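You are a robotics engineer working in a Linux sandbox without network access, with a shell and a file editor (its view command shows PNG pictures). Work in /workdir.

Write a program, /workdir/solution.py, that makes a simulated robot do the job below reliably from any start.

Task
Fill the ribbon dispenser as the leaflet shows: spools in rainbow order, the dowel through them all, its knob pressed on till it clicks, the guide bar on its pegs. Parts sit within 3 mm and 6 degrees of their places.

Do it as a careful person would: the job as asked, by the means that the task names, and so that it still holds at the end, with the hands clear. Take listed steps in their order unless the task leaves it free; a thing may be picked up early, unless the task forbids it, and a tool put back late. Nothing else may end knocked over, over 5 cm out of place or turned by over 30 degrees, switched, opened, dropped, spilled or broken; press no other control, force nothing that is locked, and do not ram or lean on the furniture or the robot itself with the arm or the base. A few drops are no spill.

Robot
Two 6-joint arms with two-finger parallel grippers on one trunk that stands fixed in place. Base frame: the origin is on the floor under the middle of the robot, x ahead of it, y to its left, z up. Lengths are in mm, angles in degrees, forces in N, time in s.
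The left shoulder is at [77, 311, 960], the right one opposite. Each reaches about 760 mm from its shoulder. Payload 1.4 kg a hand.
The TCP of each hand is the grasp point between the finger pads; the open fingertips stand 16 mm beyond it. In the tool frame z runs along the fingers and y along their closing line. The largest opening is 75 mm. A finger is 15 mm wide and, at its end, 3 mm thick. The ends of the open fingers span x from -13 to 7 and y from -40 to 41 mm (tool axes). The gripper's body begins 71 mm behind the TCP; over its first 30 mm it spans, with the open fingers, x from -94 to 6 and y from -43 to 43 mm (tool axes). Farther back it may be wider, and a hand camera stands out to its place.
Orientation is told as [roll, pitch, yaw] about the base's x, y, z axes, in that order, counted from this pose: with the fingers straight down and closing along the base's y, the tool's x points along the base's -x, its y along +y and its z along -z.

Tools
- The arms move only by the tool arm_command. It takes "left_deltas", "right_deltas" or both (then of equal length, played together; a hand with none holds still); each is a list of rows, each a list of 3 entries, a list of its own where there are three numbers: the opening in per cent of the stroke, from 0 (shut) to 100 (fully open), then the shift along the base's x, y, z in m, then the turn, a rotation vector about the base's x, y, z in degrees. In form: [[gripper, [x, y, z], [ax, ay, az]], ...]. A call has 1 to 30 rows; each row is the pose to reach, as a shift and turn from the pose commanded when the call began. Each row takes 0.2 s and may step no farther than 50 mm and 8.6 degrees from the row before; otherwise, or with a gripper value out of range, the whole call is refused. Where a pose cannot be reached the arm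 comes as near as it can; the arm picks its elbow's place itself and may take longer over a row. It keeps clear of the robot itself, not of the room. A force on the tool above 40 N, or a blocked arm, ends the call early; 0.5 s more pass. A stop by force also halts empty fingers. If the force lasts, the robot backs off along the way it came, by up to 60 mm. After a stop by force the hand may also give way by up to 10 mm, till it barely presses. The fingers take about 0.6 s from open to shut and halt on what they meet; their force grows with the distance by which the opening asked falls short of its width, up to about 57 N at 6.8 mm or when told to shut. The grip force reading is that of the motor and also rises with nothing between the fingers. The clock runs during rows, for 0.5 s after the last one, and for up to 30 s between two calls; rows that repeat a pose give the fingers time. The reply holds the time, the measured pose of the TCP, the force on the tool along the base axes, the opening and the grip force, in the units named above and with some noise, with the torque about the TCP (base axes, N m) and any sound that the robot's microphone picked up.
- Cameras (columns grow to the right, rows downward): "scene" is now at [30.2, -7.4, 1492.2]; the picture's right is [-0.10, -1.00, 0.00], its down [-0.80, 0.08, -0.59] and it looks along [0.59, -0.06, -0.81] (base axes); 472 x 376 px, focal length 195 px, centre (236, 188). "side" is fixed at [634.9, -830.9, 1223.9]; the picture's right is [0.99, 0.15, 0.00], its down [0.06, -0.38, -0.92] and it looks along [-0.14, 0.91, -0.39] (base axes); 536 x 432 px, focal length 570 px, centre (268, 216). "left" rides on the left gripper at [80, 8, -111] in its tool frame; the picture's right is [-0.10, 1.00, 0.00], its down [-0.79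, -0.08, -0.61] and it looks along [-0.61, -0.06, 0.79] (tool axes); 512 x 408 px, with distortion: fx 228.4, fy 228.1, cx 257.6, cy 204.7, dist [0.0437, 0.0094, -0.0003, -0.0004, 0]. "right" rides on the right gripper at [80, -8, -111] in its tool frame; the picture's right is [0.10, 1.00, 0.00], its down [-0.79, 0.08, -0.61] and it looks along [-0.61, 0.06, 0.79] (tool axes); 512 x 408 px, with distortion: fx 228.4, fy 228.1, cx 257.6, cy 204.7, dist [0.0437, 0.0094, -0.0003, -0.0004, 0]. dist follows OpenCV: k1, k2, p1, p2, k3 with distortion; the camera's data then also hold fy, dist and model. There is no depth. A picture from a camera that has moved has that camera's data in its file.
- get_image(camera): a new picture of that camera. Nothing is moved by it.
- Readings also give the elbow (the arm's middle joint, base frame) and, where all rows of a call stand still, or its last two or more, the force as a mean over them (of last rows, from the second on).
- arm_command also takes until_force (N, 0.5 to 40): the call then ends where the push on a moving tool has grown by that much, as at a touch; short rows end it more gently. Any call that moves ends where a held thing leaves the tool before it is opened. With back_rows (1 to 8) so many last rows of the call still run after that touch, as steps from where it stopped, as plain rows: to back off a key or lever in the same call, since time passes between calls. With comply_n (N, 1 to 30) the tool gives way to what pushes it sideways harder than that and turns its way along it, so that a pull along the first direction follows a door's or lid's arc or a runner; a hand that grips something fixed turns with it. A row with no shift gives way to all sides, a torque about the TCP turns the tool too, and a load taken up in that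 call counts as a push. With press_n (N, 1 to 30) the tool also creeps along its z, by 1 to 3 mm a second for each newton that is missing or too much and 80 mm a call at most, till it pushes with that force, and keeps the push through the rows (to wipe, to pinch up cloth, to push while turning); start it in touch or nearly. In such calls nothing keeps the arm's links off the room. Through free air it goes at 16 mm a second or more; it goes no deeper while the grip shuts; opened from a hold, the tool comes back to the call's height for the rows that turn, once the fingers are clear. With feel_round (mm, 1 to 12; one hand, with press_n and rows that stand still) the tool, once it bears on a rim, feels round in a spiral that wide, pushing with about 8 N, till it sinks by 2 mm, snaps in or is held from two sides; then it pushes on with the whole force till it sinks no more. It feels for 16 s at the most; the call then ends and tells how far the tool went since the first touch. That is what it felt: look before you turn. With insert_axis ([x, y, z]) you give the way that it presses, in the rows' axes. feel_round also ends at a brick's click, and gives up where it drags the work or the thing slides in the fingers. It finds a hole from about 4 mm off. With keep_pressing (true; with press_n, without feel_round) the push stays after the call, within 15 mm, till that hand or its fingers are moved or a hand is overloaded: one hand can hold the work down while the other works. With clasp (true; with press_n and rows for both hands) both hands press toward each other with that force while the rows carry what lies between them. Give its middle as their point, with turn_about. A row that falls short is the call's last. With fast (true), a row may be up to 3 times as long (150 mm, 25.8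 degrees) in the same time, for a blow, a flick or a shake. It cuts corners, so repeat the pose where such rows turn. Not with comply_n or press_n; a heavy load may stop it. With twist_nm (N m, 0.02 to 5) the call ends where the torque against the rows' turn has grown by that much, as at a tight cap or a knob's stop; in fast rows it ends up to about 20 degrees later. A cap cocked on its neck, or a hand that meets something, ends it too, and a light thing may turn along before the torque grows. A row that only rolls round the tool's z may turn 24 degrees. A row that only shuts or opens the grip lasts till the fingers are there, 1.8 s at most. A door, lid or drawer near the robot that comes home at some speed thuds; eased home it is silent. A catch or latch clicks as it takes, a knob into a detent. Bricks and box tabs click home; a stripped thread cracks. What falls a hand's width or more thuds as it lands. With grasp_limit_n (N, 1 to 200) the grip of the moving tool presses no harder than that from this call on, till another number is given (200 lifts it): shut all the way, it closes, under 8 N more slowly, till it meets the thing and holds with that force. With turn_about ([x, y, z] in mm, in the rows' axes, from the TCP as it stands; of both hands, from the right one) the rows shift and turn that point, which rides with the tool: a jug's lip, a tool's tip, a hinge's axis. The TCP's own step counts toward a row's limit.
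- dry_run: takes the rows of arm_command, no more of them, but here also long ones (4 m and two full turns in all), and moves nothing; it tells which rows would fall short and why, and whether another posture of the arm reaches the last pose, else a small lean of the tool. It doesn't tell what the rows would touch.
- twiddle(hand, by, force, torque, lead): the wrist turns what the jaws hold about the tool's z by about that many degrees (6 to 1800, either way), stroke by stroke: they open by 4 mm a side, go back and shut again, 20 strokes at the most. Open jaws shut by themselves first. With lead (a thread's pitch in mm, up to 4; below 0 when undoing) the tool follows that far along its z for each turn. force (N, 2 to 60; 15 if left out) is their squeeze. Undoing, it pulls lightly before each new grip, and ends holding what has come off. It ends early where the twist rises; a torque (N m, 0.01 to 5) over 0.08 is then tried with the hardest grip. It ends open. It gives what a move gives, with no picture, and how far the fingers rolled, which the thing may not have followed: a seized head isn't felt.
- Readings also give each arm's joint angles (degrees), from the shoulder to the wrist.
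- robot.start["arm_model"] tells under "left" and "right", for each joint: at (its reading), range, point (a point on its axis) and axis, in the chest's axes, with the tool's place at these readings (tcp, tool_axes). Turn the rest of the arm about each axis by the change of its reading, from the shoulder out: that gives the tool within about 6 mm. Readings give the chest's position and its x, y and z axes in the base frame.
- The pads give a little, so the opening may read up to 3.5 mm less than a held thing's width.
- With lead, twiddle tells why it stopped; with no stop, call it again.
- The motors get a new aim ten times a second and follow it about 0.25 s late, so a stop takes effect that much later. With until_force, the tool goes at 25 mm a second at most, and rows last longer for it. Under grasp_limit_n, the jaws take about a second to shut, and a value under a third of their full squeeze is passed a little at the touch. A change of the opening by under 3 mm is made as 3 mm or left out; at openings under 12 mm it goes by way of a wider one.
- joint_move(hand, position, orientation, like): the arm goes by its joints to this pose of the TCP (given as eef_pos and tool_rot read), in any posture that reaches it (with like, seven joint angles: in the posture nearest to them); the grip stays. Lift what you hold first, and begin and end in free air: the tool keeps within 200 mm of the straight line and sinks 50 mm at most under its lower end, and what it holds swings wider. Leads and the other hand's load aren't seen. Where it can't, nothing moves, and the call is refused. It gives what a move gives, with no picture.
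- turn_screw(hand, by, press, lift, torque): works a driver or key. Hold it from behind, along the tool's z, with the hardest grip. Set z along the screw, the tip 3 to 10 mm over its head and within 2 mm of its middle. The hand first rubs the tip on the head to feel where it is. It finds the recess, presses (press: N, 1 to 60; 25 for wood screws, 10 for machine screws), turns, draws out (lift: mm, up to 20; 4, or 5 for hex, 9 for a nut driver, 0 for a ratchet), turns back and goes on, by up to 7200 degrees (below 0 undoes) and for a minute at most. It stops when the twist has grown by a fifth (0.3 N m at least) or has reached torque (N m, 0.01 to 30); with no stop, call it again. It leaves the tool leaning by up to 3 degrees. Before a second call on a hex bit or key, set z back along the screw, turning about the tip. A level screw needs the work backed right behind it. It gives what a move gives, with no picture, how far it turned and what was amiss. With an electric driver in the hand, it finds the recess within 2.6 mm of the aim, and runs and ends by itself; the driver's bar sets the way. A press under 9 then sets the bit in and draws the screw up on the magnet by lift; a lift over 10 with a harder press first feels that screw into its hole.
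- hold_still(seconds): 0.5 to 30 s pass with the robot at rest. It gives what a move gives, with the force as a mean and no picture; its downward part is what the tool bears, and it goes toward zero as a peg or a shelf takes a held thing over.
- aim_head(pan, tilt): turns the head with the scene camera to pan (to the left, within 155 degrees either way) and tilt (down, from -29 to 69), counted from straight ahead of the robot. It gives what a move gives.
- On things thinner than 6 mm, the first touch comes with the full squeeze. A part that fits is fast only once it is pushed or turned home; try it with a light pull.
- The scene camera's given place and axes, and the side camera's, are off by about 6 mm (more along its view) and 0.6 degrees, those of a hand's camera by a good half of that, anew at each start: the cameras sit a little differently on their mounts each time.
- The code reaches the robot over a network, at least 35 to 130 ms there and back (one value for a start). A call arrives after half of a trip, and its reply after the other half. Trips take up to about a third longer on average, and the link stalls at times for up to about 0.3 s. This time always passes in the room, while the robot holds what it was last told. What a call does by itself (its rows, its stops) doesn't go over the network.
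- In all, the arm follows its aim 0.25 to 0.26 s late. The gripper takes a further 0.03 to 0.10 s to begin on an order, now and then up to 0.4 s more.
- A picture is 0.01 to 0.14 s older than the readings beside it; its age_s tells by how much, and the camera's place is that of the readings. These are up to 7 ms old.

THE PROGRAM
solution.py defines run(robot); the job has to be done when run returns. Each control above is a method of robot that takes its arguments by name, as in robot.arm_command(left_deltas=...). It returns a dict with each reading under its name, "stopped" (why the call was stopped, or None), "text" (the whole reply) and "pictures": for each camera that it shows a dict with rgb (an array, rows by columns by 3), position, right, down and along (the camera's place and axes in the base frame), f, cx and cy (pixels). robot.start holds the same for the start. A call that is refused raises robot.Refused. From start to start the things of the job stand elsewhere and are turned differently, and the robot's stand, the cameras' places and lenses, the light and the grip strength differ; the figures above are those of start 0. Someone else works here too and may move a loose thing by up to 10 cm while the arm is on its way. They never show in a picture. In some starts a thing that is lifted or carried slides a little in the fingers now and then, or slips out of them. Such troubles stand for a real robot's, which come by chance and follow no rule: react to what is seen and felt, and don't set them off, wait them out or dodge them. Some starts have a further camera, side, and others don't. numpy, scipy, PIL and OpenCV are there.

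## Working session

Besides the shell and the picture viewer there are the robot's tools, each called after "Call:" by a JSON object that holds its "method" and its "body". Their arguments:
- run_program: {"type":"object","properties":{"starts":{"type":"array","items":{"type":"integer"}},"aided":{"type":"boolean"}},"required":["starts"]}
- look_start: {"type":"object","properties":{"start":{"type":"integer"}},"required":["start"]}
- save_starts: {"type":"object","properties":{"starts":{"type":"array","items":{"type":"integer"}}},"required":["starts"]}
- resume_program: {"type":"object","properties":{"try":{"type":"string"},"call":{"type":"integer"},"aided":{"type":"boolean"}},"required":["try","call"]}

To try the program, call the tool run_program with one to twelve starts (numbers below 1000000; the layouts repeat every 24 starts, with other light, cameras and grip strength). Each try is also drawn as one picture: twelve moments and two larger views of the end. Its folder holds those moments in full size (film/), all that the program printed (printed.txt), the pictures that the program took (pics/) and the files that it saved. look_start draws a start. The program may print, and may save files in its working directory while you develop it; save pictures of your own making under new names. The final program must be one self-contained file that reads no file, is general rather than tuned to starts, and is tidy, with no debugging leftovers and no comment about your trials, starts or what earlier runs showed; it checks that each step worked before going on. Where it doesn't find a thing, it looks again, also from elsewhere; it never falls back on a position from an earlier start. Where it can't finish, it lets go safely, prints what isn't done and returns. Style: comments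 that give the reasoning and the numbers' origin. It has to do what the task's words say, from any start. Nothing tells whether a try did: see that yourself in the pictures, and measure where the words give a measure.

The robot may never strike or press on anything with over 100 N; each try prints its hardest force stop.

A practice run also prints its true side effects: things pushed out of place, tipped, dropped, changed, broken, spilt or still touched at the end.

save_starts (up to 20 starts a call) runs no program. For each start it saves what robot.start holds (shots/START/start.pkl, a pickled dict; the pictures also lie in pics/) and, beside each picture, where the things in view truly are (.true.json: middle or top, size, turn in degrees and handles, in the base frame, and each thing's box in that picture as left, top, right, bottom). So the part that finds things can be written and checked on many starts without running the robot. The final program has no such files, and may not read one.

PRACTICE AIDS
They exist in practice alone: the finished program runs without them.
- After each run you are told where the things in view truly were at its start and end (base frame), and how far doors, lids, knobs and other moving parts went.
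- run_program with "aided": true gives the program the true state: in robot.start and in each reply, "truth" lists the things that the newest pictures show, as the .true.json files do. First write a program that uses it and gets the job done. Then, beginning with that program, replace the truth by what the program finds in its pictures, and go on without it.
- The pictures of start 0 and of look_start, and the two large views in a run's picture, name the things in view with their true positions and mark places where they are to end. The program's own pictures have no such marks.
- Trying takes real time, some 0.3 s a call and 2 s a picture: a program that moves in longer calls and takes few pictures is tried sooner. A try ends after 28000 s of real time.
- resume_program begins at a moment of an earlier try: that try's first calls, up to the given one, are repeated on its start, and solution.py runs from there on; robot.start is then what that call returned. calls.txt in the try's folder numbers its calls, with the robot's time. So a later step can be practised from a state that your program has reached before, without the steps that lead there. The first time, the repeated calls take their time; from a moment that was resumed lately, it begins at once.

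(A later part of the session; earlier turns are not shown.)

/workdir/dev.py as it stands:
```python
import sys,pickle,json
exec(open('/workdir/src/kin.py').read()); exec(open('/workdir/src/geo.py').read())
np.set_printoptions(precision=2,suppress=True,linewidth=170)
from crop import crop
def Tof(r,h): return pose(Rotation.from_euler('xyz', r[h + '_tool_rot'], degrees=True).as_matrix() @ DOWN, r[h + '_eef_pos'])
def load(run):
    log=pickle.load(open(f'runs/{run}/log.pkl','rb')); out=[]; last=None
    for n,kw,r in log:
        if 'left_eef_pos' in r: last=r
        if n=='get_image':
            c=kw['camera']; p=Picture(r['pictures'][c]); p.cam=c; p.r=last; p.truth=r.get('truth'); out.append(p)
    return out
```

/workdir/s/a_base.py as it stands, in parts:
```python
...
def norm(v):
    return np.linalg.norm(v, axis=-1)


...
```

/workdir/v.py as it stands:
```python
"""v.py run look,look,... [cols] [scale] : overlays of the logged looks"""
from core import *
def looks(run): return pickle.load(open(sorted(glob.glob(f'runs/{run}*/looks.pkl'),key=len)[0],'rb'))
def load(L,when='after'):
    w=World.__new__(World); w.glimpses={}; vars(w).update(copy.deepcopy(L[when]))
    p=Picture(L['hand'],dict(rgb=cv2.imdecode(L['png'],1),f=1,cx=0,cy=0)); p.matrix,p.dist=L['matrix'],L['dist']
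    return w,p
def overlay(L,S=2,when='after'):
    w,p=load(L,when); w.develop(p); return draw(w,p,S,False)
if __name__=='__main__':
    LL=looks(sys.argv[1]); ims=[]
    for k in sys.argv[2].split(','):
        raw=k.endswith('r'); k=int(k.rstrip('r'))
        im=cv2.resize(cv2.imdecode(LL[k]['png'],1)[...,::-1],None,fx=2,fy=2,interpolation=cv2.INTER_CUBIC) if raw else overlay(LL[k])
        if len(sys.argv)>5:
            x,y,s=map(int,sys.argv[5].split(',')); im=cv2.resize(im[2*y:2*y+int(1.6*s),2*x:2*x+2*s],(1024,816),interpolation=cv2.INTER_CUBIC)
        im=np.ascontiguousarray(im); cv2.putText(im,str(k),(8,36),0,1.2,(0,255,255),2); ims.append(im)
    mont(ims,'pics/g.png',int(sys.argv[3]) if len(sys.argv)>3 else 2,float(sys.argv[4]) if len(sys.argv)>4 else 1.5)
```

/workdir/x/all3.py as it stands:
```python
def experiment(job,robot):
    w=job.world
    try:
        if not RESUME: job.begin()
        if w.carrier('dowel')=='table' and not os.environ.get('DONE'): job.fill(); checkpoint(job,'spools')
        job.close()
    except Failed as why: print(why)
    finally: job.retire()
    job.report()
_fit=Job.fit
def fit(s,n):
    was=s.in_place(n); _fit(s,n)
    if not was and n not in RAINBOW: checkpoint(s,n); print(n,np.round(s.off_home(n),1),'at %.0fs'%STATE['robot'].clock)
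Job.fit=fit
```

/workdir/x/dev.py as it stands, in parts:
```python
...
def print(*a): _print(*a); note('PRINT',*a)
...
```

Call:
{"method": "run_program", "body": {"starts": [169,170,171,172,173,174,175,176,177,178,179,180]}}

```text
start 169: the program ran to its end; ended at 702 s after 296 calls; force stops 0; side effects: none; picture: runs/032_start169/film.png
truly, at the start (base frame, mm): dispenser cradle middle [498.0, 187.0, 773.0], turned -86.0 degrees; red satin spool middle [491.0, -77.0, 774.0], turned -157.0 degrees; orange satin spool middle [443.0, 445.0, 774.0], turned 177.0 degrees; yellow satin spool middle [436.0, 337.0, 774.0], turned -3.0 degrees; green satin spool middle [470.0, -27.0, 774.0], turned 23.0 degrees; blue satin spool middle [440.0, 391.0, 774.0], turned 176.0 degrees; purple satin spool middle [512.0, -126.0, 774.0], turned 23.0 degrees; spool dowel middle [675.0, 4.0, 759.0], turned -47.0 degrees; guide bar middle [424.0, 123.0, 750.0], turned -85.0 degrees; end knob middle [597.0, 491.0, 750.0], turned -51.0 degrees; grooved post middle [542.0, -442.0, 814.0], turned -79.0 degrees; spool holder middle [440.0, 391.0, 749.0], turned -93.0 degrees; grooved post middle [593.0, -432.0, 814.0], turned -79.0 degrees; grooved post middle [644.0, -422.0, 814.0], turned -79.0 degrees; post stand middle [619.0, -427.0, 751.0], turned 11.0 degrees; crown frame middle [603.0, -567.0, 749.0], turned -74.0 degrees
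truly, at the end (base frame, mm): dispenser cradle middle [491.0, 211.0, 773.0], turned -80.0 degrees; red satin spool middle [490.0, 283.0, 777.0], turned -170.0 degrees; orange satin spool middle [495.0, 255.0, 777.0], turned 10.0 degrees; yellow satin spool middle [499.0, 227.0, 777.0], turned 10.0 degrees; green satin spool middle [504.0, 199.0, 777.0], turned -170.0 degrees; blue satin spool middle [509.0, 171.0, 777.0], turned 10.0 degrees; purple satin spool middle [513.0, 144.0, 777.0], turned -170.0 degrees; spool dowel middle [502.0, 208.0, 776.0], turned 10.0 degrees; guide bar middle [456.0, 204.0, 758.0], turned -80.0 degrees; end knob middle [484.0, 314.0, 776.0], turned 10.0 degrees; spool holder middle [437.0, 391.0, 749.0], turned -93.0 degrees; grooved post middle [542.0, -442.0, 814.0], turned -79.0 degrees; grooved post middle [593.0, -432.0, 814.0], turned -79.0 degrees
dowel: the dowel is stuck 22 mm short
The dispenser is filled.

start 170: the program ran to its end; ended at 823 s after 346 calls; force stops 0; side effects: none; picture: runs/032_start170/film.png
truly, at the start (base frame, mm): dispenser cradle middle [368.0, 359.0, 773.0], turned -30.0 degrees; red satin spool middle [569.0, 200.0, 774.0], turned -146.0 degrees; orange satin spool middle [62.0, 558.0, 774.0], turned -150.0 degrees; yellow satin spool middle [116.0, 464.0, 774.0], turned 30.0 degrees; green satin spool middle [539.0, 245.0, 774.0], turned 34.0 degrees; blue satin spool middle [89.0, 511.0, 774.0], turned -151.0 degrees; purple satin spool middle [599.0, 155.0, 774.0], turned 34.0 degrees; spool dowel middle [588.0, 383.0, 759.0], turned -10.0 degrees; guide bar middle [398.0, 243.0, 750.0], turned -43.0 degrees; end knob middle [125.0, 681.0, 750.0],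 turned -164.0 degrees; spool holder middle [89.0, 511.0, 749.0], turned -60.0 degrees; spool holder middle [569.0, 200.0, 749.0], turned -56.0 degrees; ribbon dispenser leaflet middle [477.0, 670.0, 873.0], turned -34.0 degrees
truly, at the end (base frame, mm): dispenser cradle middle [361.0, 365.0, 773.0], turned -40.0 degrees; red satin spool middle [315.0, 419.0, 777.0], turned -130.0 degrees; orange satin spool middle [336.0, 400.0, 777.0], turned -130.0 degrees; yellow satin spool middle [358.0, 382.0, 777.0], turned -130.0 degrees; green satin spool middle [378.0, 365.0, 777.0], turned 50.0 degrees; blue satin spool middle [400.0, 347.0, 777.0], turned 50.0 degrees; purple satin spool middle [421.0, 328.0, 777.0], turned 50.0 degrees; spool dowel middle [372.0, 370.0, 776.0], turned -130.0 degrees; guide bar middle [338.0, 338.0, 758.0], turned 140.0 degrees; end knob middle [290.0, 439.0, 776.0], turned -130.0 degrees; spool holder middle [88.0, 510.0, 749.0], turned -60.0 degrees
knob: the knob was not seen where it was expected
bar: a move was refused: row 1 steps farther than a row can; nothing moved
bar: a move was refused: row 1 steps farther than a row can; nothing moved
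The dispenser is filled.

start 171: the program ran to its end; ended at 689 s after 302 calls; force stops 0; side effects: none; picture: runs/032_start171/film.png
truly, at the start (base frame, mm): dispenser cradle middle [538.0, 92.0, 773.0], turned -73.0 degrees; red satin spool middle [529.0, -188.0, 774.0], turned -170.0 degrees; orange satin spool middle [448.0, 347.0, 774.0], turned -172.0 degrees; yellow satin spool middle [463.0, 240.0, 774.0], turned 8.0 degrees; green satin spool middle [520.0, -135.0, 774.0], turned 9.0 degrees; blue satin spool middle [455.0, 293.0, 774.0], turned -172.0 degrees; purple satin spool middle [538.0, -241.0, 774.0], turned 9.0 degrees; spool dowel middle [723.0, -181.0, 759.0], turned -40.0 degrees; guide bar middle [471.0, 69.0, 750.0], turned -84.0 degrees; end knob middle [726.0, 312.0, 750.0], turned -67.0 degrees; spool holder middle [529.0, -188.0, 749.0], turned -81.0 degrees; spool holder middle [455.0, 293.0, 749.0], turned -82.0 degrees
truly, at the end (base frame, mm): dispenser cradle middle [535.0, 101.0, 773.0], turned -84.0 degrees; red satin spool middle [538.0, 173.0, 777.0], turned 6.0 degrees; orange satin spool middle [542.0, 144.0, 777.0], turned 6.0 degrees; yellow satin spool middle [544.0, 116.0, 777.0], turned -173.0 degrees; green satin spool middle [547.0, 89.0, 777.0], turned -174.0 degrees; blue satin spool middle [551.0, 62.0, 777.0], turned 6.0 degrees; purple satin spool middle [554.0, 33.0, 777.0], turned 6.0 degrees; spool dowel middle [547.0, 98.0, 776.0], turned 6.0 degrees; guide bar middle [500.0, 97.0, 758.0], turned -84.0 degrees; end knob middle [535.0, 205.0, 776.0], turned 6.0 degrees; spool holder middle [453.0, 293.0, 749.0], turned -82.0 degrees; spool holder middle [528.0,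 -189.0, 749.0], turned -81.0 degrees
The dispenser is filled.

start 172: the program ran to its end; ended at 793 s after 347 calls; force stops 0; side effects: none; picture: runs/032_start172/film.png
truly, at the start (base frame, mm): dispenser cradle middle [431.0, 370.0, 773.0], turned -44.0 degrees; red satin spool middle [665.0, 210.0, 774.0], turned -111.0 degrees; orange satin spool middle [125.0, 501.0, 774.0], turned -98.0 degrees; yellow satin spool middle [232.0, 485.0, 774.0], turned 82.0 degrees; green satin spool middle [615.0, 229.0, 774.0], turned 69.0 degrees; blue satin spool middle [178.0, 493.0, 774.0], turned -98.0 degrees; purple satin spool middle [716.0, 191.0, 774.0], turned 69.0 degrees; spool dowel middle [686.0, 366.0, 759.0], turned 0.0 degrees; guide bar middle [389.0, 304.0, 750.0], turned -36.0 degrees; end knob middle [328.0, 601.0, 750.0], turned -140.0 degrees; spool holder middle [178.0, 493.0, 749.0], turned -8.0 degrees
truly, at the end (base frame, mm): dispenser cradle middle [424.0, 374.0, 773.0], turned -50.0 degrees; red satin spool middle [387.0, 434.0, 777.0], turned -140.0 degrees; orange satin spool middle [404.0, 414.0, 777.0], turned -140.0 degrees; yellow satin spool middle [423.0, 392.0, 777.0], turned -140.0 degrees; green satin spool middle [441.0, 371.0, 777.0], turned -140.0 degrees; blue satin spool middle [459.0, 350.0, 777.0], turned -140.0 degrees; purple satin spool middle [477.0, 328.0, 777.0], turned -140.0 degrees; spool dowel middle [435.0, 378.0, 776.0], turned 40.0 degrees; guide bar middle [397.0, 351.0, 758.0], turned -50.0 degrees; end knob middle [366.0, 459.0, 776.0], turned 40.0 degrees; spool holder middle [178.0, 490.0, 749.0], turned -9.0 degrees
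dowel: the dowel lies otherwise than planned
The dispenser is filled.

start 173: the program ran to its end; ended at 686 s after 303 calls; force stops 0; side effects: none; picture: runs/032_start173/film.png
truly, at the start (base frame, mm): dispenser cradle middle [520.0, 144.0, 773.0], turned -63.0 degrees; red satin spool middle [515.0, -164.0, 774.0], turned -143.0 degrees; orange satin spool middle [425.0, 395.0, 774.0], turned -178.0 degrees; yellow satin spool middle [429.0, 287.0, 774.0], turned 2.0 degrees; green satin spool middle [483.0, -121.0, 774.0], turned 37.0 degrees; blue satin spool middle [427.0, 341.0, 774.0], turned -178.0 degrees; purple satin spool middle [548.0, -207.0, 774.0], turned 37.0 degrees; spool dowel middle [660.0, -67.0, 759.0], turned -41.0 degrees; guide bar middle [426.0, 100.0, 750.0], turned -58.0 degrees; end knob middle [542.0, 295.0, 750.0], turned -139.0 degrees; grooved post middle [542.0, -513.0, 814.0], turned -79.0 degrees; spool holder middle [427.0, 341.0, 749.0], turned -88.0 degrees; grooved post middle [593.0, -503.0, 814.0], turned -79.0 degrees; grooved post middle [644.0, -493.0, 814.0], turned -79.0 degrees; post stand middle [619.0, -498.0, 751.0], turned 11.0 degrees; spool holder middle [515.0, -164.0, 749.0], turned -53.0 degrees
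truly, at the end (base frame, mm): dispenser cradle middle [531.0, 129.0, 773.0], turned -72.0 degrees; red satin spool middle [520.0, 199.0, 777.0], turned 18.0 degrees; orange satin spool middle [529.0, 173.0, 777.0], turned 17.0 degrees; yellow satin spool middle [537.0, 146.0, 777.0], turned 18.0 degrees; green satin spool middle [546.0, 120.0, 777.0], turned 18.0 degrees; blue satin spool middle [554.0, 93.0, 777.0], turned 18.0 degrees; purple satin spool middle [563.0, 65.0, 777.0], turned 18.0 degrees; spool dowel middle [542.0, 128.0, 776.0], turned -162.0 degrees; guide bar middle [498.0, 118.0, 758.0], turned -72.0 degrees; end knob middle [510.0, 230.0, 776.0], turned 18.0 degrees; spool holder middle [424.0, 341.0, 749.0], turned -88.0 degrees; grooved post middle [542.0, -513.0, 814.0], turned -79.0 degrees; spool holder middle [514.0, -165.0, 749.0], turned -53.0 degrees
bar: a move was refused: row 1 steps farther than a row can; nothing moved
bar: a move was refused: row 1 steps farther than a row can; nothing moved
The dispenser is filled.

start 174: the program ran to its end; ended at 753 s after 320 calls; force stops 0; side effects: none; picture: runs/032_start174/film.png
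truly, at the start (base frame, mm): dispenser cradle middle [425.0, 357.0, 773.0], turned -24.0 degrees; red satin spool middle [615.0, 180.0, 774.0], turned -93.0 degrees; orange satin spool middle [214.0, 517.0, 774.0], turned -161.0 degrees; yellow satin spool middle [249.0, 415.0, 774.0], turned 19.0 degrees; green satin spool middle [561.0, 183.0, 774.0], turned 86.0 degrees; blue satin spool middle [231.0, 466.0, 774.0], turned -161.0 degrees; purple satin spool middle [669.0, 177.0, 774.0], turned 86.0 degrees; spool dowel middle [668.0, 318.0, 759.0], turned -7.0 degrees; guide bar middle [369.0, 230.0, 750.0], turned -15.0 degrees; end knob middle [290.0, 579.0, 750.0], turned 21.0 degrees; spool holder middle [231.0, 466.0, 749.0], turned -71.0 degrees; spool holder middle [615.0, 180.0, 749.0], turned -4.0 degrees
truly, at the end (base frame, mm): dispenser cradle middle [420.0, 366.0, 773.0], turned -37.0 degrees; red satin spool middle [371.0, 417.0, 777.0], turned 53.0 degrees; orange satin spool middle [393.0, 401.0, 777.0], turned 53.0 degrees; yellow satin spool middle [416.0, 383.0, 777.0], turned 53.0 degrees; green satin spool middle [438.0, 367.0, 777.0], turned 53.0 degrees; blue satin spool middle [460.0, 350.0, 777.0], turned -127.0 degrees; purple satin spool middle [482.0, 334.0, 777.0], turned 53.0 degrees; spool dowel middle [430.0, 372.0, 776.0], turned -127.0 degrees; guide bar middle [399.0, 338.0, 758.0], turned -37.0 degrees; end knob middle [344.0, 436.0, 776.0], turned 53.0 degrees; spool holder middle [229.0, 465.0, 749.0], turned -71.0 degrees
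bar: the bar was not seen where it was expected
The dispenser is filled.

start 175: the program ran to its end; ended at 577 s after 240 calls; force stops 0; side effects: none; picture: runs/032_start175/film.png
truly, at the start (base frame, mm): dispenser cradle middle [438.0, 340.0, 773.0], turned -58.0 degrees; red satin spool middle [616.0, 135.0, 774.0], turned -129.0 degrees; orange satin spool middle [199.0, 496.0, 774.0], turned -137.0 degrees; yellow satin spool middle [272.0, 416.0, 774.0], turned 43.0 degrees; green satin spool middle [575.0, 169.0, 774.0], turned 51.0 degrees; blue satin spool middle [236.0, 456.0, 774.0], turned -137.0 degrees; purple satin spool middle [658.0, 101.0, 774.0], turned 51.0 degrees; spool dowel middle [697.0, 327.0, 759.0], turned 2.0 degrees; guide bar middle [351.0, 249.0, 750.0], turned -36.0 degrees; end knob middle [282.0, 570.0, 750.0], turned 147.0 degrees; spool holder middle [236.0, 456.0, 749.0], turned -47.0 degrees; ribbon dispenser leaflet middle [609.0, 607.0, 873.0], turned -34.0 degrees
truly, at the end (base frame, mm): dispenser cradle middle [436.0, 346.0, 773.0], turned -58.0 degrees; red satin spool middle [408.0, 412.0, 777.0], turned -148.0 degrees; orange satin spool middle [423.0, 388.0, 777.0], turned -148.0 degrees; yellow satin spool middle [438.0, 363.0, 777.0], turned -148.0 degrees; green satin spool middle [452.0, 341.0, 777.0], turned -148.0 degrees; blue satin spool middle [467.0, 317.0, 777.0], turned -148.0 degrees; purple satin spool middle [482.0, 292.0, 777.0], turned -148.0 degrees; spool dowel middle [448.0, 348.0, 776.0], turned 32.0 degrees; guide bar middle [406.0, 327.0, 758.0], turned -58.0 degrees; end knob middle [391.0, 439.0, 776.0], turned -148.0 degrees; spool holder middle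 [234.0, 454.0, 749.0], turned -47.0 degrees
The dispenser is filled.

start 176: the program ran to its end; ended at 606 s after 260 calls; force stops 0; side effects: none; picture: runs/032_start176/film.png
truly, at the start (base frame, mm): dispenser cradle middle [569.0, 48.0, 773.0], turned -86.0 degrees; red satin spool middle [529.0, -179.0, 774.0], turned 173.0 degrees; orange satin spool middle [431.0, 263.0, 774.0], turned -140.0 degrees; yellow satin spool middle [500.0, 180.0, 774.0], turned 40.0 degrees; green satin spool middle [536.0, -125.0, 774.0], turned -7.0 degrees; blue satin spool middle [465.0, 221.0, 774.0], turned -140.0 degrees; purple satin spool middle [522.0, -232.0, 774.0], turned -7.0 degrees; spool dowel middle [745.0, -130.0, 759.0], turned -44.0 degrees; guide bar middle [470.0, 65.0, 750.0], turned -58.0 degrees; end knob middle [374.0, 178.0, 750.0], turned -99.0 degrees; spool holder middle [465.0, 221.0, 749.0], turned -50.0 degrees; spool holder middle [529.0, -179.0, 749.0], turned -97.0 degrees
truly, at the end (base frame, mm): dispenser cradle middle [569.0, 61.0, 773.0], turned -87.0 degrees; red satin spool middle [577.0, 132.0, 777.0], turned 3.0 degrees; orange satin spool middle [578.0, 104.0, 777.0], turned 3.0 degrees; yellow satin spool middle [579.0, 76.0, 777.0], turned 3.0 degrees; green satin spool middle [581.0, 47.0, 777.0], turned 3.0 degrees; blue satin spool middle [582.0, 19.0, 777.0], turned 3.0 degrees; purple satin spool middle [584.0, -9.0, 777.0], turned 3.0 degrees; spool dowel middle [580.0, 57.0, 776.0], turned -177.0 degrees; guide bar middle [534.0, 59.0, 758.0], turned -87.0 degrees; end knob middle [574.0, 164.0, 776.0], turned 3.0 degrees; spool holder middle [465.0, 221.0, 749.0], turned -50.0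 degrees; spool holder middle [528.0, -178.0, 749.0], turned -97.0 degrees
bar: a move was refused: row 7 steps farther than a row can; nothing moved
The dispenser is filled.

start 177: the program ran to its end; ended at 663 s after 298 calls; force stops 0; side effects: none; picture: runs/032_start177/film.png
truly, at the start (base frame, mm): dispenser cradle middle [563.0, 98.0, 773.0], turned -61.0 degrees; red satin spool middle [551.0, -198.0, 774.0], turned -162.0 degrees; orange satin spool middle [474.0, 343.0, 774.0], turned 176.0 degrees; yellow satin spool middle [466.0, 235.0, 774.0], turned -4.0 degrees; green satin spool middle [535.0, -146.0, 774.0], turned 18.0 degrees; blue satin spool middle [470.0, 289.0, 774.0], turned 176.0 degrees; purple satin spool middle [567.0, -249.0, 774.0], turned 18.0 degrees; spool dowel middle [750.0, -81.0, 759.0], turned -33.0 degrees; guide bar middle [500.0, 30.0, 750.0], turned -51.0 degrees; end knob middle [379.0, 421.0, 750.0], turned -109.0 degrees; spool holder middle [470.0, 289.0, 749.0], turned -94.0 degrees; grooved post middle [577.0, -548.0, 814.0], turned -79.0 degrees; grooved post middle [629.0, -538.0, 814.0], turned -79.0 degrees; spool holder middle [551.0, -198.0, 749.0], turned -72.0 degrees; grooved post middle [680.0, -528.0, 814.0], turned -79.0 degrees; post stand middle [654.0, -533.0, 751.0], turned 11.0 degrees
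truly, at the end (base frame, mm): dispenser cradle middle [580.0, 117.0, 773.0], turned -73.0 degrees; red satin spool middle [569.0, 188.0, 777.0], turned 17.0 degrees; orange satin spool middle [578.0, 161.0, 777.0], turned 17.0 degrees; yellow satin spool middle [586.0, 134.0, 777.0], turned 17.0 degrees; green satin spool middle [594.0, 106.0, 777.0], turned -163.0 degrees; blue satin spool middle [603.0, 80.0, 777.0], turned 17.0 degrees; purple satin spool middle [611.0, 52.0, 777.0], turned 17.0 degrees; spool dowel middle [591.0, 116.0, 776.0], turned 17.0 degrees; guide bar middle [546.0, 106.0, 758.0], turned -73.0 degrees; end knob middle [560.0, 218.0, 776.0], turned 17.0 degrees; spool holder middle [471.0, 289.0, 749.0], turned -94.0 degrees; spool holder middle [551.0, -198.0, 749.0], turned -73.0 degrees
The dispenser is filled.

start 178: the program ran to its end; ended at 753 s after 324 calls; force stops 0; side effects: none; picture: runs/032_start178/film.png
truly, at the start (base frame, mm): dispenser cradle middle [553.0, 22.0, 773.0], turned -63.0 degrees; red satin spool middle [526.0, -178.0, 774.0], turned 180.0 degrees; orange satin spool middle [437.0, 291.0, 774.0], turned -147.0 degrees; yellow satin spool middle [495.0, 200.0, 774.0], turned 33.0 degrees; green satin spool middle [526.0, -124.0, 774.0], turned -1.0 degrees; blue satin spool middle [466.0, 245.0, 774.0], turned -147.0 degrees; purple satin spool middle [525.0, -232.0, 774.0], turned -1.0 degrees; spool dowel middle [750.0, -133.0, 759.0], turned -44.0 degrees; guide bar middle [453.0, 49.0, 750.0], turned -80.0 degrees; end knob middle [584.0, 356.0, 750.0], turned 57.0 degrees; spool holder middle [466.0, 245.0, 749.0], turned -57.0 degrees; grooved post middle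 [577.0, -548.0, 814.0], turned -79.0 degrees; grooved post middle [629.0, -538.0, 814.0], turned -79.0 degrees
truly, at the end (base frame, mm): dispenser cradle middle [554.0, 30.0, 773.0], turned -76.0 degrees; red satin spool middle [547.0, 100.0, 777.0], turned 14.0 degrees; orange satin spool middle [555.0, 73.0, 777.0], turned 14.0 degrees; yellow satin spool middle [562.0, 46.0, 777.0], turned 14.0 degrees; green satin spool middle [568.0, 20.0, 777.0], turned -166.0 degrees; blue satin spool middle [575.0, -7.0, 777.0], turned 14.0 degrees; purple satin spool middle [582.0, -36.0, 777.0], turned 14.0 degrees; spool dowel middle [566.0, 29.0, 776.0], turned 14.0 degrees; guide bar middle [520.0, 21.0, 758.0], turned -76.0 degrees; end knob middle [539.0, 132.0, 776.0], turned 14.0 degrees; spool holder middle [465.0, 245.0, 749.0], turned -57.0 degrees; spool holder middle [525.0, -178.0, 749.0], turned -91.0 degrees
knob: the knob slipped out of the left hand
The dispenser is filled.

start 179: the program ran to its end; ended at 621 s after 262 calls; force stops 0; side effects: none; picture: runs/032_start179/film.png
truly, at the start (base frame, mm): dispenser cradle middle [516.0, 156.0, 773.0], turned -88.0 degrees; red satin spool middle [517.0, -117.0, 774.0], turned 158.0 degrees; orange satin spool middle [391.0, 404.0, 774.0], turned -157.0 degrees; yellow satin spool middle [434.0, 305.0, 774.0], turned 23.0 degrees; green satin spool middle [538.0, -67.0, 774.0], turned -22.0 degrees; blue satin spool middle [412.0, 354.0, 774.0], turned -157.0 degrees; purple satin spool middle [497.0, -167.0, 774.0], turned -22.0 degrees; spool dowel middle [724.0, -29.0, 759.0], turned -38.0 degrees; guide bar middle [439.0, 131.0, 750.0], turned -84.0 degrees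; end knob middle [525.0, 512.0, 750.0], turned 3.0 degrees; spool holder middle [412.0, 354.0, 749.0], turned -67.0 degrees; grooved post middle [542.0, -442.0, 814.0], turned -79.0 degrees; grooved post middle [593.0, -432.0, 814.0], turned -79.0 degrees; grooved post middle [644.0, -422.0, 814.0], turned -79.0 degrees; post stand middle [619.0, -427.0, 751.0], turned 11.0 degrees; crown frame middle [603.0, -567.0, 749.0], turned -74.0 degrees
truly, at the end (base frame, mm): dispenser cradle middle [517.0, 163.0, 773.0], turned -90.0 degrees; red satin spool middle [528.0, 234.0, 777.0], turned 0.0 degrees; orange satin spool middle [528.0, 206.0, 777.0], turned 180.0 degrees; yellow satin spool middle [528.0, 178.0, 777.0], turned 0.0 degrees; green satin spool middle [528.0, 149.0, 777.0], turned 0.0 degrees; blue satin spool middle [528.0, 122.0, 777.0], turned 0.0 degrees; purple satin spool middle [527.0, 93.0, 777.0], turned 0.0 degrees; spool dowel middle [527.0, 159.0, 776.0], turned 0.0 degrees; guide bar middle [481.0, 164.0, 758.0], turned -90.0 degrees; end knob middle [528.0, 266.0, 776.0], turned 0.0 degrees; spool holder middle [411.0, 354.0, 749.0], turned -67.0 degrees; grooved post middle [542.0, -442.0, 814.0], turned -79.0 degrees; grooved post middle [593.0, -432.0, 814.0], turned -79.0 degrees
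The dispenser is filled.

start 180: the program ran to its end; ended at 605 s after 264 calls; force stops 0; side effects: none; picture: runs/032_start180/film.png
truly, at the start (base frame, mm): dispenser cradle middle [479.0, 101.0, 773.0], turned -73.0 degrees; red satin spool middle [523.0, -226.0, 774.0], turned -149.0 degrees; orange satin spool middle [371.0, 355.0, 774.0], turned -147.0 degrees; yellow satin spool middle [430.0, 264.0, 774.0], turned 33.0 degrees; green satin spool middle [495.0, -180.0, 774.0], turned 31.0 degrees; blue satin spool middle [400.0, 310.0, 774.0], turned -147.0 degrees; purple satin spool middle [550.0, -273.0, 774.0], turned 30.0 degrees; spool dowel middle [603.0, -112.0, 759.0], turned -48.0 degrees; guide bar middle [412.0, -69.0, 750.0], turned 124.0 degrees; end knob middle [303.0, 424.0, 750.0], turned 32.0 degrees; grooved post middle [507.0, -548.0, 814.0], turned -79.0 degrees; spool holder middle [400.0, 310.0, 749.0], turned -57.0 degrees; grooved post middle [558.0, -538.0, 814.0], turned -79.0 degrees; grooved post middle [609.0, -528.0, 814.0], turned -79.0 degrees; post stand middle [583.0, -533.0, 751.0], turned 11.0 degrees; spool holder middle [523.0, -226.0, 749.0], turned -60.0 degrees
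truly, at the end (base frame, mm): dispenser cradle middle [478.0, 103.0, 773.0], turned -80.0 degrees; red satin spool middle [477.0, 173.0, 777.0], turned 10.0 degrees; orange satin spool middle [482.0, 147.0, 777.0], turned 10.0 degrees; yellow satin spool middle [486.0, 119.0, 777.0], turned -170.0 degrees; green satin spool middle [491.0, 90.0, 777.0], turned 10.0 degrees; blue satin spool middle [496.0, 64.0, 777.0], turned 10.0 degrees; purple satin spool middle [500.0, 35.0, 777.0], turned 10.0 degrees; spool dowel middle [489.0, 100.0, 776.0], turned -170.0 degrees; guide bar middle [443.0, 96.0, 758.0], turned 100.0 degrees; end knob middle [471.0, 206.0, 776.0], turned 10.0 degrees; spool holder middle [399.0, 308.0, 749.0], turned -57.0 degrees; grooved post middle [507.0, -548.0, 814.0], turned -79.0 degrees; spool holder middle [521.0, -227.0, 749.0], turned -60.0 degrees; grooved post middle [558.0, -538.0, 814.0], turned -79.0 degrees
The dispenser is filled.
```

```bash
cd /workdir && cat > /tmp/q.py <<'E'
import numpy as np
D={169:"491 211 -80|490 283|495 255|499 227|504 199|509 171|513 144|502 208|456 204|484 314|498 187 -86",
170:"361 365 -40|315 419|336 400|358 382|378 365|400 347|421 328|372 370|338 338|290 439|368 359 -30",
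171:"535 101 -84|538 173|542 144|544 116|547 89|551 62|554 33|547 98|500 97|535 205|538 92 -73",
172:"424 374 -50|387 434|404 414|423 392|441 371|459 350|477 328|435 378|397 351|366 459|431 370 -44",
173:"531 129 -72|520 199|529 173|537 146|546 120|554 93|563 65|542 128|498 118|510 230|520 144 -63",
174:"420 366 -37|371 417|393 401|416 383|438 367|460 350|482 334|430 372|399 338|344 436|425 357 -24",
175:"436 346 -58|408 412|423 388|438 363|452 341|467 317|482 292|448 348|406 327|391 439|438 340 -58",
176:"569 61 -87|577 132|578 104|579 76|581 47|582 19|584 -9|580 57|534 59|574 164|569 48 -86",
177:"580 117 -73|569 188|578 161|586 134|594 106|603 80|611 52|591 116|546 106|560 218|563 98 -61",
178:"554 30 -76|547 100|555 73|562 46|568 20|575 -7|582 -36|566 29|520 21|539 132|553 22 -63",
179:"517 163 -90|528 234|528 206|528 178|528 149|528 122|527 93|527 159|481 164|528 266|516 156 -88",
180:"478 103 -80|477 173|482 147|486 119|491 90|496 64|500 35|489 100|443 96|471 206|479 101 -73"}
H=np.array([[x,11] for x in(-70,-42,-14,14,42,70)]+[[4,11],[0,-35],[-103,11]])
for s,t in D.items():
    p=[np.array(a.split(),float) for a in t.split('|')]; c=p[0]; a=np.radians(c[2]); R=np.array([[np.cos(a),-np.sin(a)],[np.sin(a),np.cos(a)]])
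    L=(np.array(p[1:10])-c[:2])@R
    print(s,'off',np.linalg.norm(L-H,axis=1).round(1),'cradle moved %.0f mm %.0f deg'%(np.linalg.norm(c[:2]-p[10][:2]),abs(c[2]-p[10][2])))
E
python3 - < /tmp/q.py; grep -n "^HOMES" -A4 s/b_shapes.py; grep -n "Refused\|8.6" fake.py
```

```text
169 off [1.2 0.9 0.5 0.3 0.6 1.  1.1 1.1 0.3] cradle moved 25 mm 6 deg
170 off [0.8 0.4 0.8 1.  0.6 0.8 1.2 0.5 1. ] cradle moved 9 mm 10 deg
171 off [1.4 0.5 0.5 0.9 1.8 0.9 0.7 0.4 0.4] cradle moved 9 mm 11 deg
172 off [0.8 1.6 0.5 0.8 1.2 0.7 0.  0.5 1. ] cradle moved 8 mm 6 deg
173 off [0.2 0.8 0.3 0.9 0.7 0.8 0.9 0.3 0.5] cradle moved 19 mm 9 deg
174 off [0.3 0.9 0.6 0.7 0.5 1.4 0.4 0.1 0.9] cradle moved 10 mm 13 deg
175 off [0.8 0.6 0.7 1.3 1.  0.6 0.7 0.6 0.3] cradle moved 6 mm 0 deg
176 off [0.9 0.5 0.5 0.7 0.7 0.8 0.6 0.2 0.7] cradle moved 13 mm 1 deg
177 off [1.3 0.7 0.6 1.  0.2 1.3 0.8 0.9 0.8] cradle moved 25 mm 12 deg
178 off [0.9 0.6 0.8 0.9 1.1 0.8 0.4 0.5 1. ] cradle moved 8 mm 13 deg
179 off [1.  1.  1.  0.  1.  1.  1.  1.4 0. ] cradle moved 7 mm 2 deg
180 off [0.9 0.9 0.5 1.2 0.5 1.4 1.1 1.1 0.3] cradle moved 2 mm 7 deg
210:HOMES = {**{colour: shift(BORE + [28 * i - 70, 0, -0.8]) for i, colour in enumerate(RAINBOW)},
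211-         'dowel': shift(BORE + 102 * X), 'knob': shift(BORE - 102 * X), 'bar': shift([0, -35, 18])}
212-
213-# A finger is a wedge on a long root. At each z of the tool: its back edge, its front edge (x) and its thickness.
214-# The root is hidden from the cameras; its corner is where a leaning hand first touches the table.
4:class Refused(Exception): pass
6:    Refused=Refused
21:                assert norm(np.diff(a,axis=0)).max()<50 and norm(np.diff(b,axis=0)).max()<8.6,('step',norm(np.diff(a,axis=0)).max(),norm(np.diff(b,axis=0)).max())
```

```bash
cd /workdir && for s in 170 173 176; do echo == $s; tail -75 runs/032_start$s/calls.txt | awk '{printf "%s:%s:%s  ", $1,$2,substr($4,1,3) $5 $6} END{print ""}'; done; grep -n "def readings_for" -A22 s/d_world.py; grep -n "def paced" -A16 s/*.py
```

```text
== 170
270:666.0:get  271:669.8:arm  272:670.6:arm  273:670.8:get  274:672.5:arm  275:674.9:arm  276:677.3:arm  277:677.4:get  278:682.2:arm  279:685.4:arm  280:685.5:get  281:687.8:arm  282:687.9:get  283:689.7:arm  284:690.7:arm  285:692.9:arm  286:698.6:arm  287:701.6:arm  288:701.7:get  289:704.8:arm  290:704.9:get  291:709.8:arm  292:713.0:arm  293:713.1:get  294:714.8:arm  295:714.9:get  296:717.5:arm  297:719.1:arm  298:721.2:arm  299:721.3:get  300:724.4:arm  301:724.5:get  302:726.0:get  303:728.2:arm  304:728.4:get  305:731.0:arm  306:732.6:arm  307:736.4:arm  308:739.6:arm  309:739.7:get  310:747.1:arm  311:750.9:arm  312:751.0:get  313:753.0:arm  314:755.0:arm  315:756.1:arm  316:758.4:arm  317:758.5:get  318:762.9:arm  319:766.3:arm  320:767.5:arm  321:767.6:get  322:771.4:arm  323:771.5:get  324:774.9:arm  325:775.9:arm  326:778.1:arm  327:781.3:arm  328:781.4:get  329:784.4:arm  330:784.5:get  331:790.5:arm  332:790.6:get  333:792.4:arm  334:792.5:get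  335:799.7:arm  336:804.4:arm  337:804.5:get  338:805.8:get  339:808.5:arm  340:809.5:arm  341:812.0:arm  342:812.1:get  343:818.7:arm  344:823.3:arm  
== 173
227:538.7:arm  228:539.5:arm  229:541.9:arm  230:542.0:get  231:544.7:arm  232:547.1:arm  233:547.2:get  234:553.0:arm  235:557.6:arm  236:561.4:arm  237:561.5:get  238:564.7:arm  239:564.8:get  240:567.7:arm  241:568.7:arm  242:571.0:arm  243:573.4:arm  244:573.5:get  245:577.0:arm  246:577.1:get  247:582.3:arm  248:582.3:get  249:585.2:arm  250:585.3:get  251:588.7:arm  252:590.3:arm  253:592.3:arm  254:594.6:arm  255:596.2:arm  256:596.3:get  257:599.3:arm  258:599.4:get  259:600.8:get  260:602.8:arm  261:602.9:get  262:606.2:arm  263:607.8:arm  264:611.7:arm  265:613.5:arm  266:613.6:get  267:619.0:arm  268:619.1:get  269:621.9:arm  270:623.9:arm  271:625.2:arm  272:627.6:arm  273:627.7:get  274:630.8:arm  275:630.9:get  276:633.9:arm  277:633.9:get  278:636.8:arm  279:637.8:arm  280:639.9:arm  281:642.4:arm  282:642.5:get  283:645.6:arm  284:645.7:get  285:650.7:arm  286:652.7:arm  287:654.3:arm  288:654.4:get  289:656.2:arm  290:656.3:get  291:663.5:arm  292:668.1:arm  293:668.2:get  294:669.6:get  295:672.1:arm  296:673.4:arm  297:675.9:arm  298:675.9:get  299:680.4:arm  300:684.0:arm  301:685.9:arm  
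== 176
185:431.3:get  186:434.1:arm  187:435.0:get  188:437.3:arm  189:439.5:arm  190:439.5:get  191:448.0:arm  192:448.1:get  193:456.6:arm  194:460.1:arm  195:460.2:get  196:463.6:arm  197:463.6:get  198:467.4:arm  199:468.4:arm  200:470.7:arm  201:477.1:arm  202:479.9:arm  203:479.9:get  204:483.1:arm  205:483.2:get  206:488.7:arm  207:488.8:get  208:494.2:arm  209:494.2:get  210:497.0:arm  211:497.0:get  212:499.8:arm  213:500.8:arm  214:500.8:get  215:502.1:get  216:505.0:arm  217:505.1:get  218:512.6:arm  219:517.2:arm  220:517.2:get  221:518.1:get  222:524.5:arm  223:525.5:arm  224:528.0:arm  225:528.1:get  226:530.4:arm  227:532.7:arm  228:532.8:get  229:537.9:arm  230:541.9:arm  231:546.1:arm  232:547.5:arm  233:547.5:get  234:551.0:arm  235:551.1:get  236:553.6:arm  237:554.6:arm  238:557.0:arm  239:560.2:arm  240:561.7:arm  241:561.8:get  242:564.8:arm  243:564.9:get  244:570.0:arm  245:572.4:arm  246:572.5:get  247:574.8:arm  248:574.9:get  249:582.5:arm  250:587.1:arm  251:587.2:get  252:588.5:get  253:591.5:arm  254:592.5:arm  255:595.0:arm  256:595.0:get  257:600.0:arm  258:603.4:arm  259:606.0:arm  
99:    def readings_for(self, hand, T, way=0):
100-        """The joint readings at which the tool truly has the pose T."""
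101-        q = true = joints_at(hand, inv(self.foot(hand, self.x)) @ T)
102-        for _ in range(2):
103-            q = true - self.joint_errors(hand, q, way, self.x)
104-        return q
105-
106-    def lens(self, hand, x=None):
107-        """The camera's pose in the tool's frame."""
108-        return LENS[hand] @ twist((self.x if x is None else x)[..., self.at[hand, 'mount']])
109-
110-    def camera(self, hand, x=None):
111-        return self.tool(hand, x) @ self.lens(hand, x)
112-
113-    def pose(self, name, x=None):
114-        if name == 'table':
115-            return np.eye(4)
116-        if name in SIDE:
117-            return self.tool(name, x)
118-        carrier, place = self.parts[name]
119-        return self.pose(carrier, x) @ place @ twist((self.x if x is None else x)[..., self.at[name]])
120-
121-    def between(self, one, two):
s/f_room.py:26:def paced(hand, path, mm=38.0, degrees=7.0):
s/f_room.py-27-    """Rows along a finely sampled path, evenly fast but for a soft start and end. Near the stretch the shoulder and
s/f_room.py-28-    elbow turn far for a short way, and from 4 degrees a row they set the arm swinging by a centimetre and more."""
s/f_room.py-29-    poses = tool_at(hand, path)
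s/f_room.py-30-    steps = np.max([norm(np.diff(poses[:, :3, 3], axis=0)) / mm, norm(turn_of(inv(poses[:-1]) @ poses[1:])) / degrees,
s/f_room.py-31-                    np.abs(np.diff(path[:, 1:3], axis=0)).max(1) / max(mm / 6, 2.4)], 0)
s/f_room.py-32-    along = np.r_[0, np.cumsum(steps + 1e-9)]
s/f_room.py-33-    count = int(np.ceil(along[-1] + 2)) if along[-1] > 1 else 1
s/f_room.py-34-    pace = np.minimum(np.minimum(np.arange(count) + 1, count - np.arange(count)), 3)
s/f_room.py-35-    return np.transpose([np.interp(along[-1] * np.cumsum(pace) / pace.sum(), along, joint) for joint in path.T])
s/f_room.py-36-
s/f_room.py-37-
s/f_room.py-38-class Room:
s/f_room.py-39-    """What the hands may not touch, and ways around it."""
s/f_room.py-40-
s/f_room.py-41-    def __init__(self, world):
s/f_room.py-42-        self.world = world
```

```bash
cd /workdir && export OMP_NUM_THREADS=1 && cat fake.py && cp solution.py /tmp/final_keep.py && (T=400 python3 fake.py 2 x/all3.py > /tmp/f2.txt 2>&1 & T=400 python3 fake.py 5 x/all3.py > /tmp/f5.txt 2>&1; wait); tail -12 /tmp/f2.txt /tmp/f5.txt; cmp solution.py /tmp/final_keep.py
```

```text
"""fake.py layouts [exp.py] : the program's logic on a robot without errors, contacts or pictures"""
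from core import *
exec(open('x/dev.py').read().split('_study=World.study')[0])
class Refused(Exception): pass
class Fake:
    Refused=Refused
    def __init__(s,n):
        s.start=pickle.load(open(f'shots/{n%100}/start.pkl','rb')); s.T={h:Tof(s.start,h) for h in SIDE}; s.op={h:75. for h in SIDE}; s.clock=0; s.n=0; s.truth={}; s.log=[]; s.rows=0
    def reply(s):
        r={'clock':s.clock,'stopped':None,'text':''}; r.update({'heard':'snap'} if getattr(s,'click',0) else {}); s.click=0
        for h in SIDE:
            T=s.T[h]@inv(FINGERS_DOWN); r.update({h+'_eef_pos':T[:3,3],h+'_tool_rot':Rotation.from_matrix(T[:3,:3]).as_euler('xyz',degrees=True),h+'_opening':s.op[h],h+'_wrist_force':np.zeros(3)})
        return r
    def arm_command(s,**k):
        s.n+=1; w=s.job.world
        for h in SIDE:
            rows=k.get(h+'_deltas')
            if rows:
                assert 1<=len(rows)<=30,len(rows)
                a=np.array([[0,0,0]]+[r[1] for r in rows])*1000; b=np.array([[0,0,0]]+[r[2] for r in rows])
                assert norm(np.diff(a,axis=0)).max()<50 and norm(np.diff(b,axis=0)).max()<8.6,('step',norm(np.diff(a,axis=0)).max(),norm(np.diff(b,axis=0)).max())
                if not getattr(s,'pressing',0): s.T[h]=pose(turn(b[-1])[:3,:3]@s.job.rig.aim[h][:3,:3],s.job.rig.aim[h][:3,3]+a[-1])
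                o=rows[-1][0]*.75
                if o<1 and s.op[h]>1 and not w.load(h) and s.job.rig.grip[h]==0:
                    p=s.T[h][:3,3]+8*s.T[h][:3,2]; n=STATE['closing']
                    s.op[h]={'spool':54,'knob':22,'bar':16,'cradle':60,'dowel':22 if norm(w.pose('dowel')[:3,3]-p)<25 else 9}[kind(n)]-1.2
                elif o>=1: s.op[h]=o
                n=len(rows)
        s.clock+=0.2*n+0.8; return s.reply()
    def get_image(s,camera): s.n+=1; s.clock+=1.5; return {'pictures':s.start['pictures']}
LAG[:]=0
for k in WEIGHTS: WEIGHTS[k]=(0,WEIGHTS[k][1])
def fstudy(w,p,wanted=()):
    cam=w.camera(p.hand); seen=set(); sc=w.scene()
    for n in w.parts:
        pts=apply(w.pose(n),SHAPES[n].skin[::3]); c=apply(inv(cam),pts); uv=p.project(c); ok=(c[:,2]>40)&(uv>5).all(1)&(uv<p.size-5).all(1)&(norm(c)<700)
        if ok.any():
            own=cast(cam[:3,3],unit(pts[ok]-cam[:3,3]),sc)[2]
            if (own==n).sum()>0.08*min(len(pts),100): seen.add(n); w.misses[n]=0
    w.P*=0.05; p.blind=np.zeros(p.size[::-1],np.float32); note('look',p.hand[0],wanted or '',*['MISS '+n for n in wanted if n not in seen]); return seen
World.study=fstudy
World.try_knob=lambda w,p,lie:(w.fork(),float(abs(w.pose('knob')[:3,0]@lie[:3,0]-1)<0.02))
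_press=Rig.press
def fpress(s,pushes):
    s.robot.click=max(norm(f[2]).max() for f in pushes.values())>10; _press(s,{h:(p[0],p[1],0*p[2]) for h,p in pushes.items()})
    _e=[leeway(p[0]+s.effort(h,*p)).min() for h,p in pushes.items()]
    if min(_e)<0: print('press leeway',np.round(_e,1),[s.world.load(h) for h in pushes])
Rig.press=fpress
src=open('x/dev.py').read(); exec(src[src.index('def traced'):src.index('def run(robot)')]); exec(src[src.index('def fitstate'):])
WALLS=pickle.load(open('walls.pkl','rb')); _cmd=Rig.command
def fcmd(s,aims,ways):
    u,o=WALLS[STATE['n']%100]
    for h,T in aims.items():
        g=gripper_balls(s.world.opening[h]); d=min((apply(T,g[:,:3])@u-o-g[:,3]).min(),(arm_balls(h,joints_at(h,T))[:,2:]@u-o-45).min())
        if s.robot.n>3: STATE['wall']=min(STATE['wall'],d)
    return _cmd(s,aims,ways)
Rig.command=fcmd
def checkpoint(job,tag): note('CHECKPOINT',tag)
RESUME=None
_co=Job.close_on
def fco(s,hand,name,*a): STATE['closing']=name; return _co(s,hand,name,*a)
Job.close_on=fco
import signal
def alarm(*a): raise TimeoutError()
signal.signal(signal.SIGALRM,alarm)
if len(sys.argv)>2: exec(open(sys.argv[2]).read())
for n in eval(sys.argv[1]+',') if ',' in sys.argv[1] or sys.argv[1].isdigit() else eval(sys.argv[1]):
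    robot=Fake(n); STATE.update(n=n,wall=999); STATE['robot']=robot; LOG.clear(); job=Job(robot); robot.job=job; w0,_=layout_world(n); w=job.world; t0=time.time()
    for k in w0.parts: w.put(k,'table',w0.pose(k),spread(0.5,0.5)); job.room.admit(k); job.room.update()
    w.bedded=set(w0.bedded)
    for k in STEPS[:int(os.environ.get('DONE',0))]: w.put(k,'cradle',w.pose('cradle')@HOMES[k],spread(.5,.5))
    _print('--- layout',n)
    signal.alarm(int(os.environ.get('T',200)))
    try: experiment(job,robot)
    except Exception: print(traceback.format_exc()[-500:])
    signal.alarm(0)
    _print('sim %.0fs real %.0fs calls %d wall %.0f'%(robot.clock,time.time()-t0,robot.n,STATE['wall']),flush=True); open(f'/tmp/fake{n}.txt','w').write('\n'.join(LOG)+'\n')tail: option used in invalid context -- 1
```

```bash
cd /workdir && for f in /tmp/f2.txt /tmp/f5.txt; do tail -n 12 $f; done; python3 v.py 2>&1 | tail -3; ls runs/032_start170/pics | tail -50 | grep png | tr '\n' ' '; ls runs/032_start173/pics | tail -50 | grep png| tr '\n' ' '; for r in 028_start146 028_start149 028_start152; do echo $r; grep -n "seat_for bar\|hook\|hang_bar\|refused" runs/$r/log.txt | cut -c1-160; done
```

```text
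--- layout 2
dowel [0.5 0. ] at 353s
knob [0. 0.] at 495s
bar [2. 0.] at 581s
The dispenser is filled.
sim 588s real 87s calls 272 wall 60
--- layout 5
dowel [0.5 0. ] at 351s
knob [0. 0.] at 470s
bar [2. 0.] at 538s
The dispenser is filled.
sim 549s real 54s calls 246 wall 13
    LL=looks(sys.argv[1]); ims=[]
             ~~~~~~~~^^^
IndexError: list index out of range
313_left.png 316_left.png 320_left.png 323_left.png 325_left.png 332_left.png 334_left.png 337_right.png 339_left.png 344_left.png 346_left.png 347_right.png 349_left.png 356_left.png 359_left.png 364_left.png 368_left.png 370_left.png 376_left.png 378_left.png 380_right.png 382_left.png 385_left.png 386_right.png 390_left.png 265_right.png 269_right.png 272_right.png 277_left.png 279_left.png 284_left.png 286_left.png 288_right.png 290_left.png 298_left.png 300_left.png 301_right.png 303_left.png 309_left.png 311_left.png 317_left.png 319_left.png 321_left.png 326_left.png 328_left.png 332_right.png 334_left.png 338_left.png 339_right.png 343_left.png 028_start146
325:255   622s hook l knob at [-7.2 -0.5 -1.3] TRUE [-6.7 -1.7 -1.2]
369:290   698s seat_for bar held [-42.4  -0.   10.1] axis [ 1.    0.   -0.01] seat [  0. -35.  18.]
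379:299   724s hook l bar at [-0.9  1.5  6.3] TRUE [0.3 0.3 7. ]
380:300   729s hang_bar l bar at [0.1 0.6 3.4] TRUE [0.3 0.3 4. ]
028_start149
300:244   565s hook l knob at [-6.8  1.  -0.7] TRUE [-5.5 -0.1 -1.2]
327:265   615s seat_for bar held [-2.2  0.  11. ] axis [ 1.   -0.   -0.09] seat [  0. -35.  18.]
337:274   641s hook l bar at [0.1 1.2 3.2] TRUE [-0.1  0.5  3. ]
338:275   646s hang_bar l bar at [ 0.2 -0.5  2. ] TRUE [-0.4 -0.4  2. ]
028_start152
305:231   558s hook l knob at [-5.8 -1.5 -1.1] TRUE [-4.9 -2.1 -1.2]
331:251   606s seat_for bar held [36.1 -0.   6.5] axis [ 1.   -0.   -0.08] seat [  0. -35.  18.]
341:262   637s hook l bar at [-1.9  0.4  2.6] TRUE [-1.2  0.   3. ]
342:263   642s hang_bar l bar at [-1.  -0.6  1. ] TRUE [-0.2 -0.   1. ]
```

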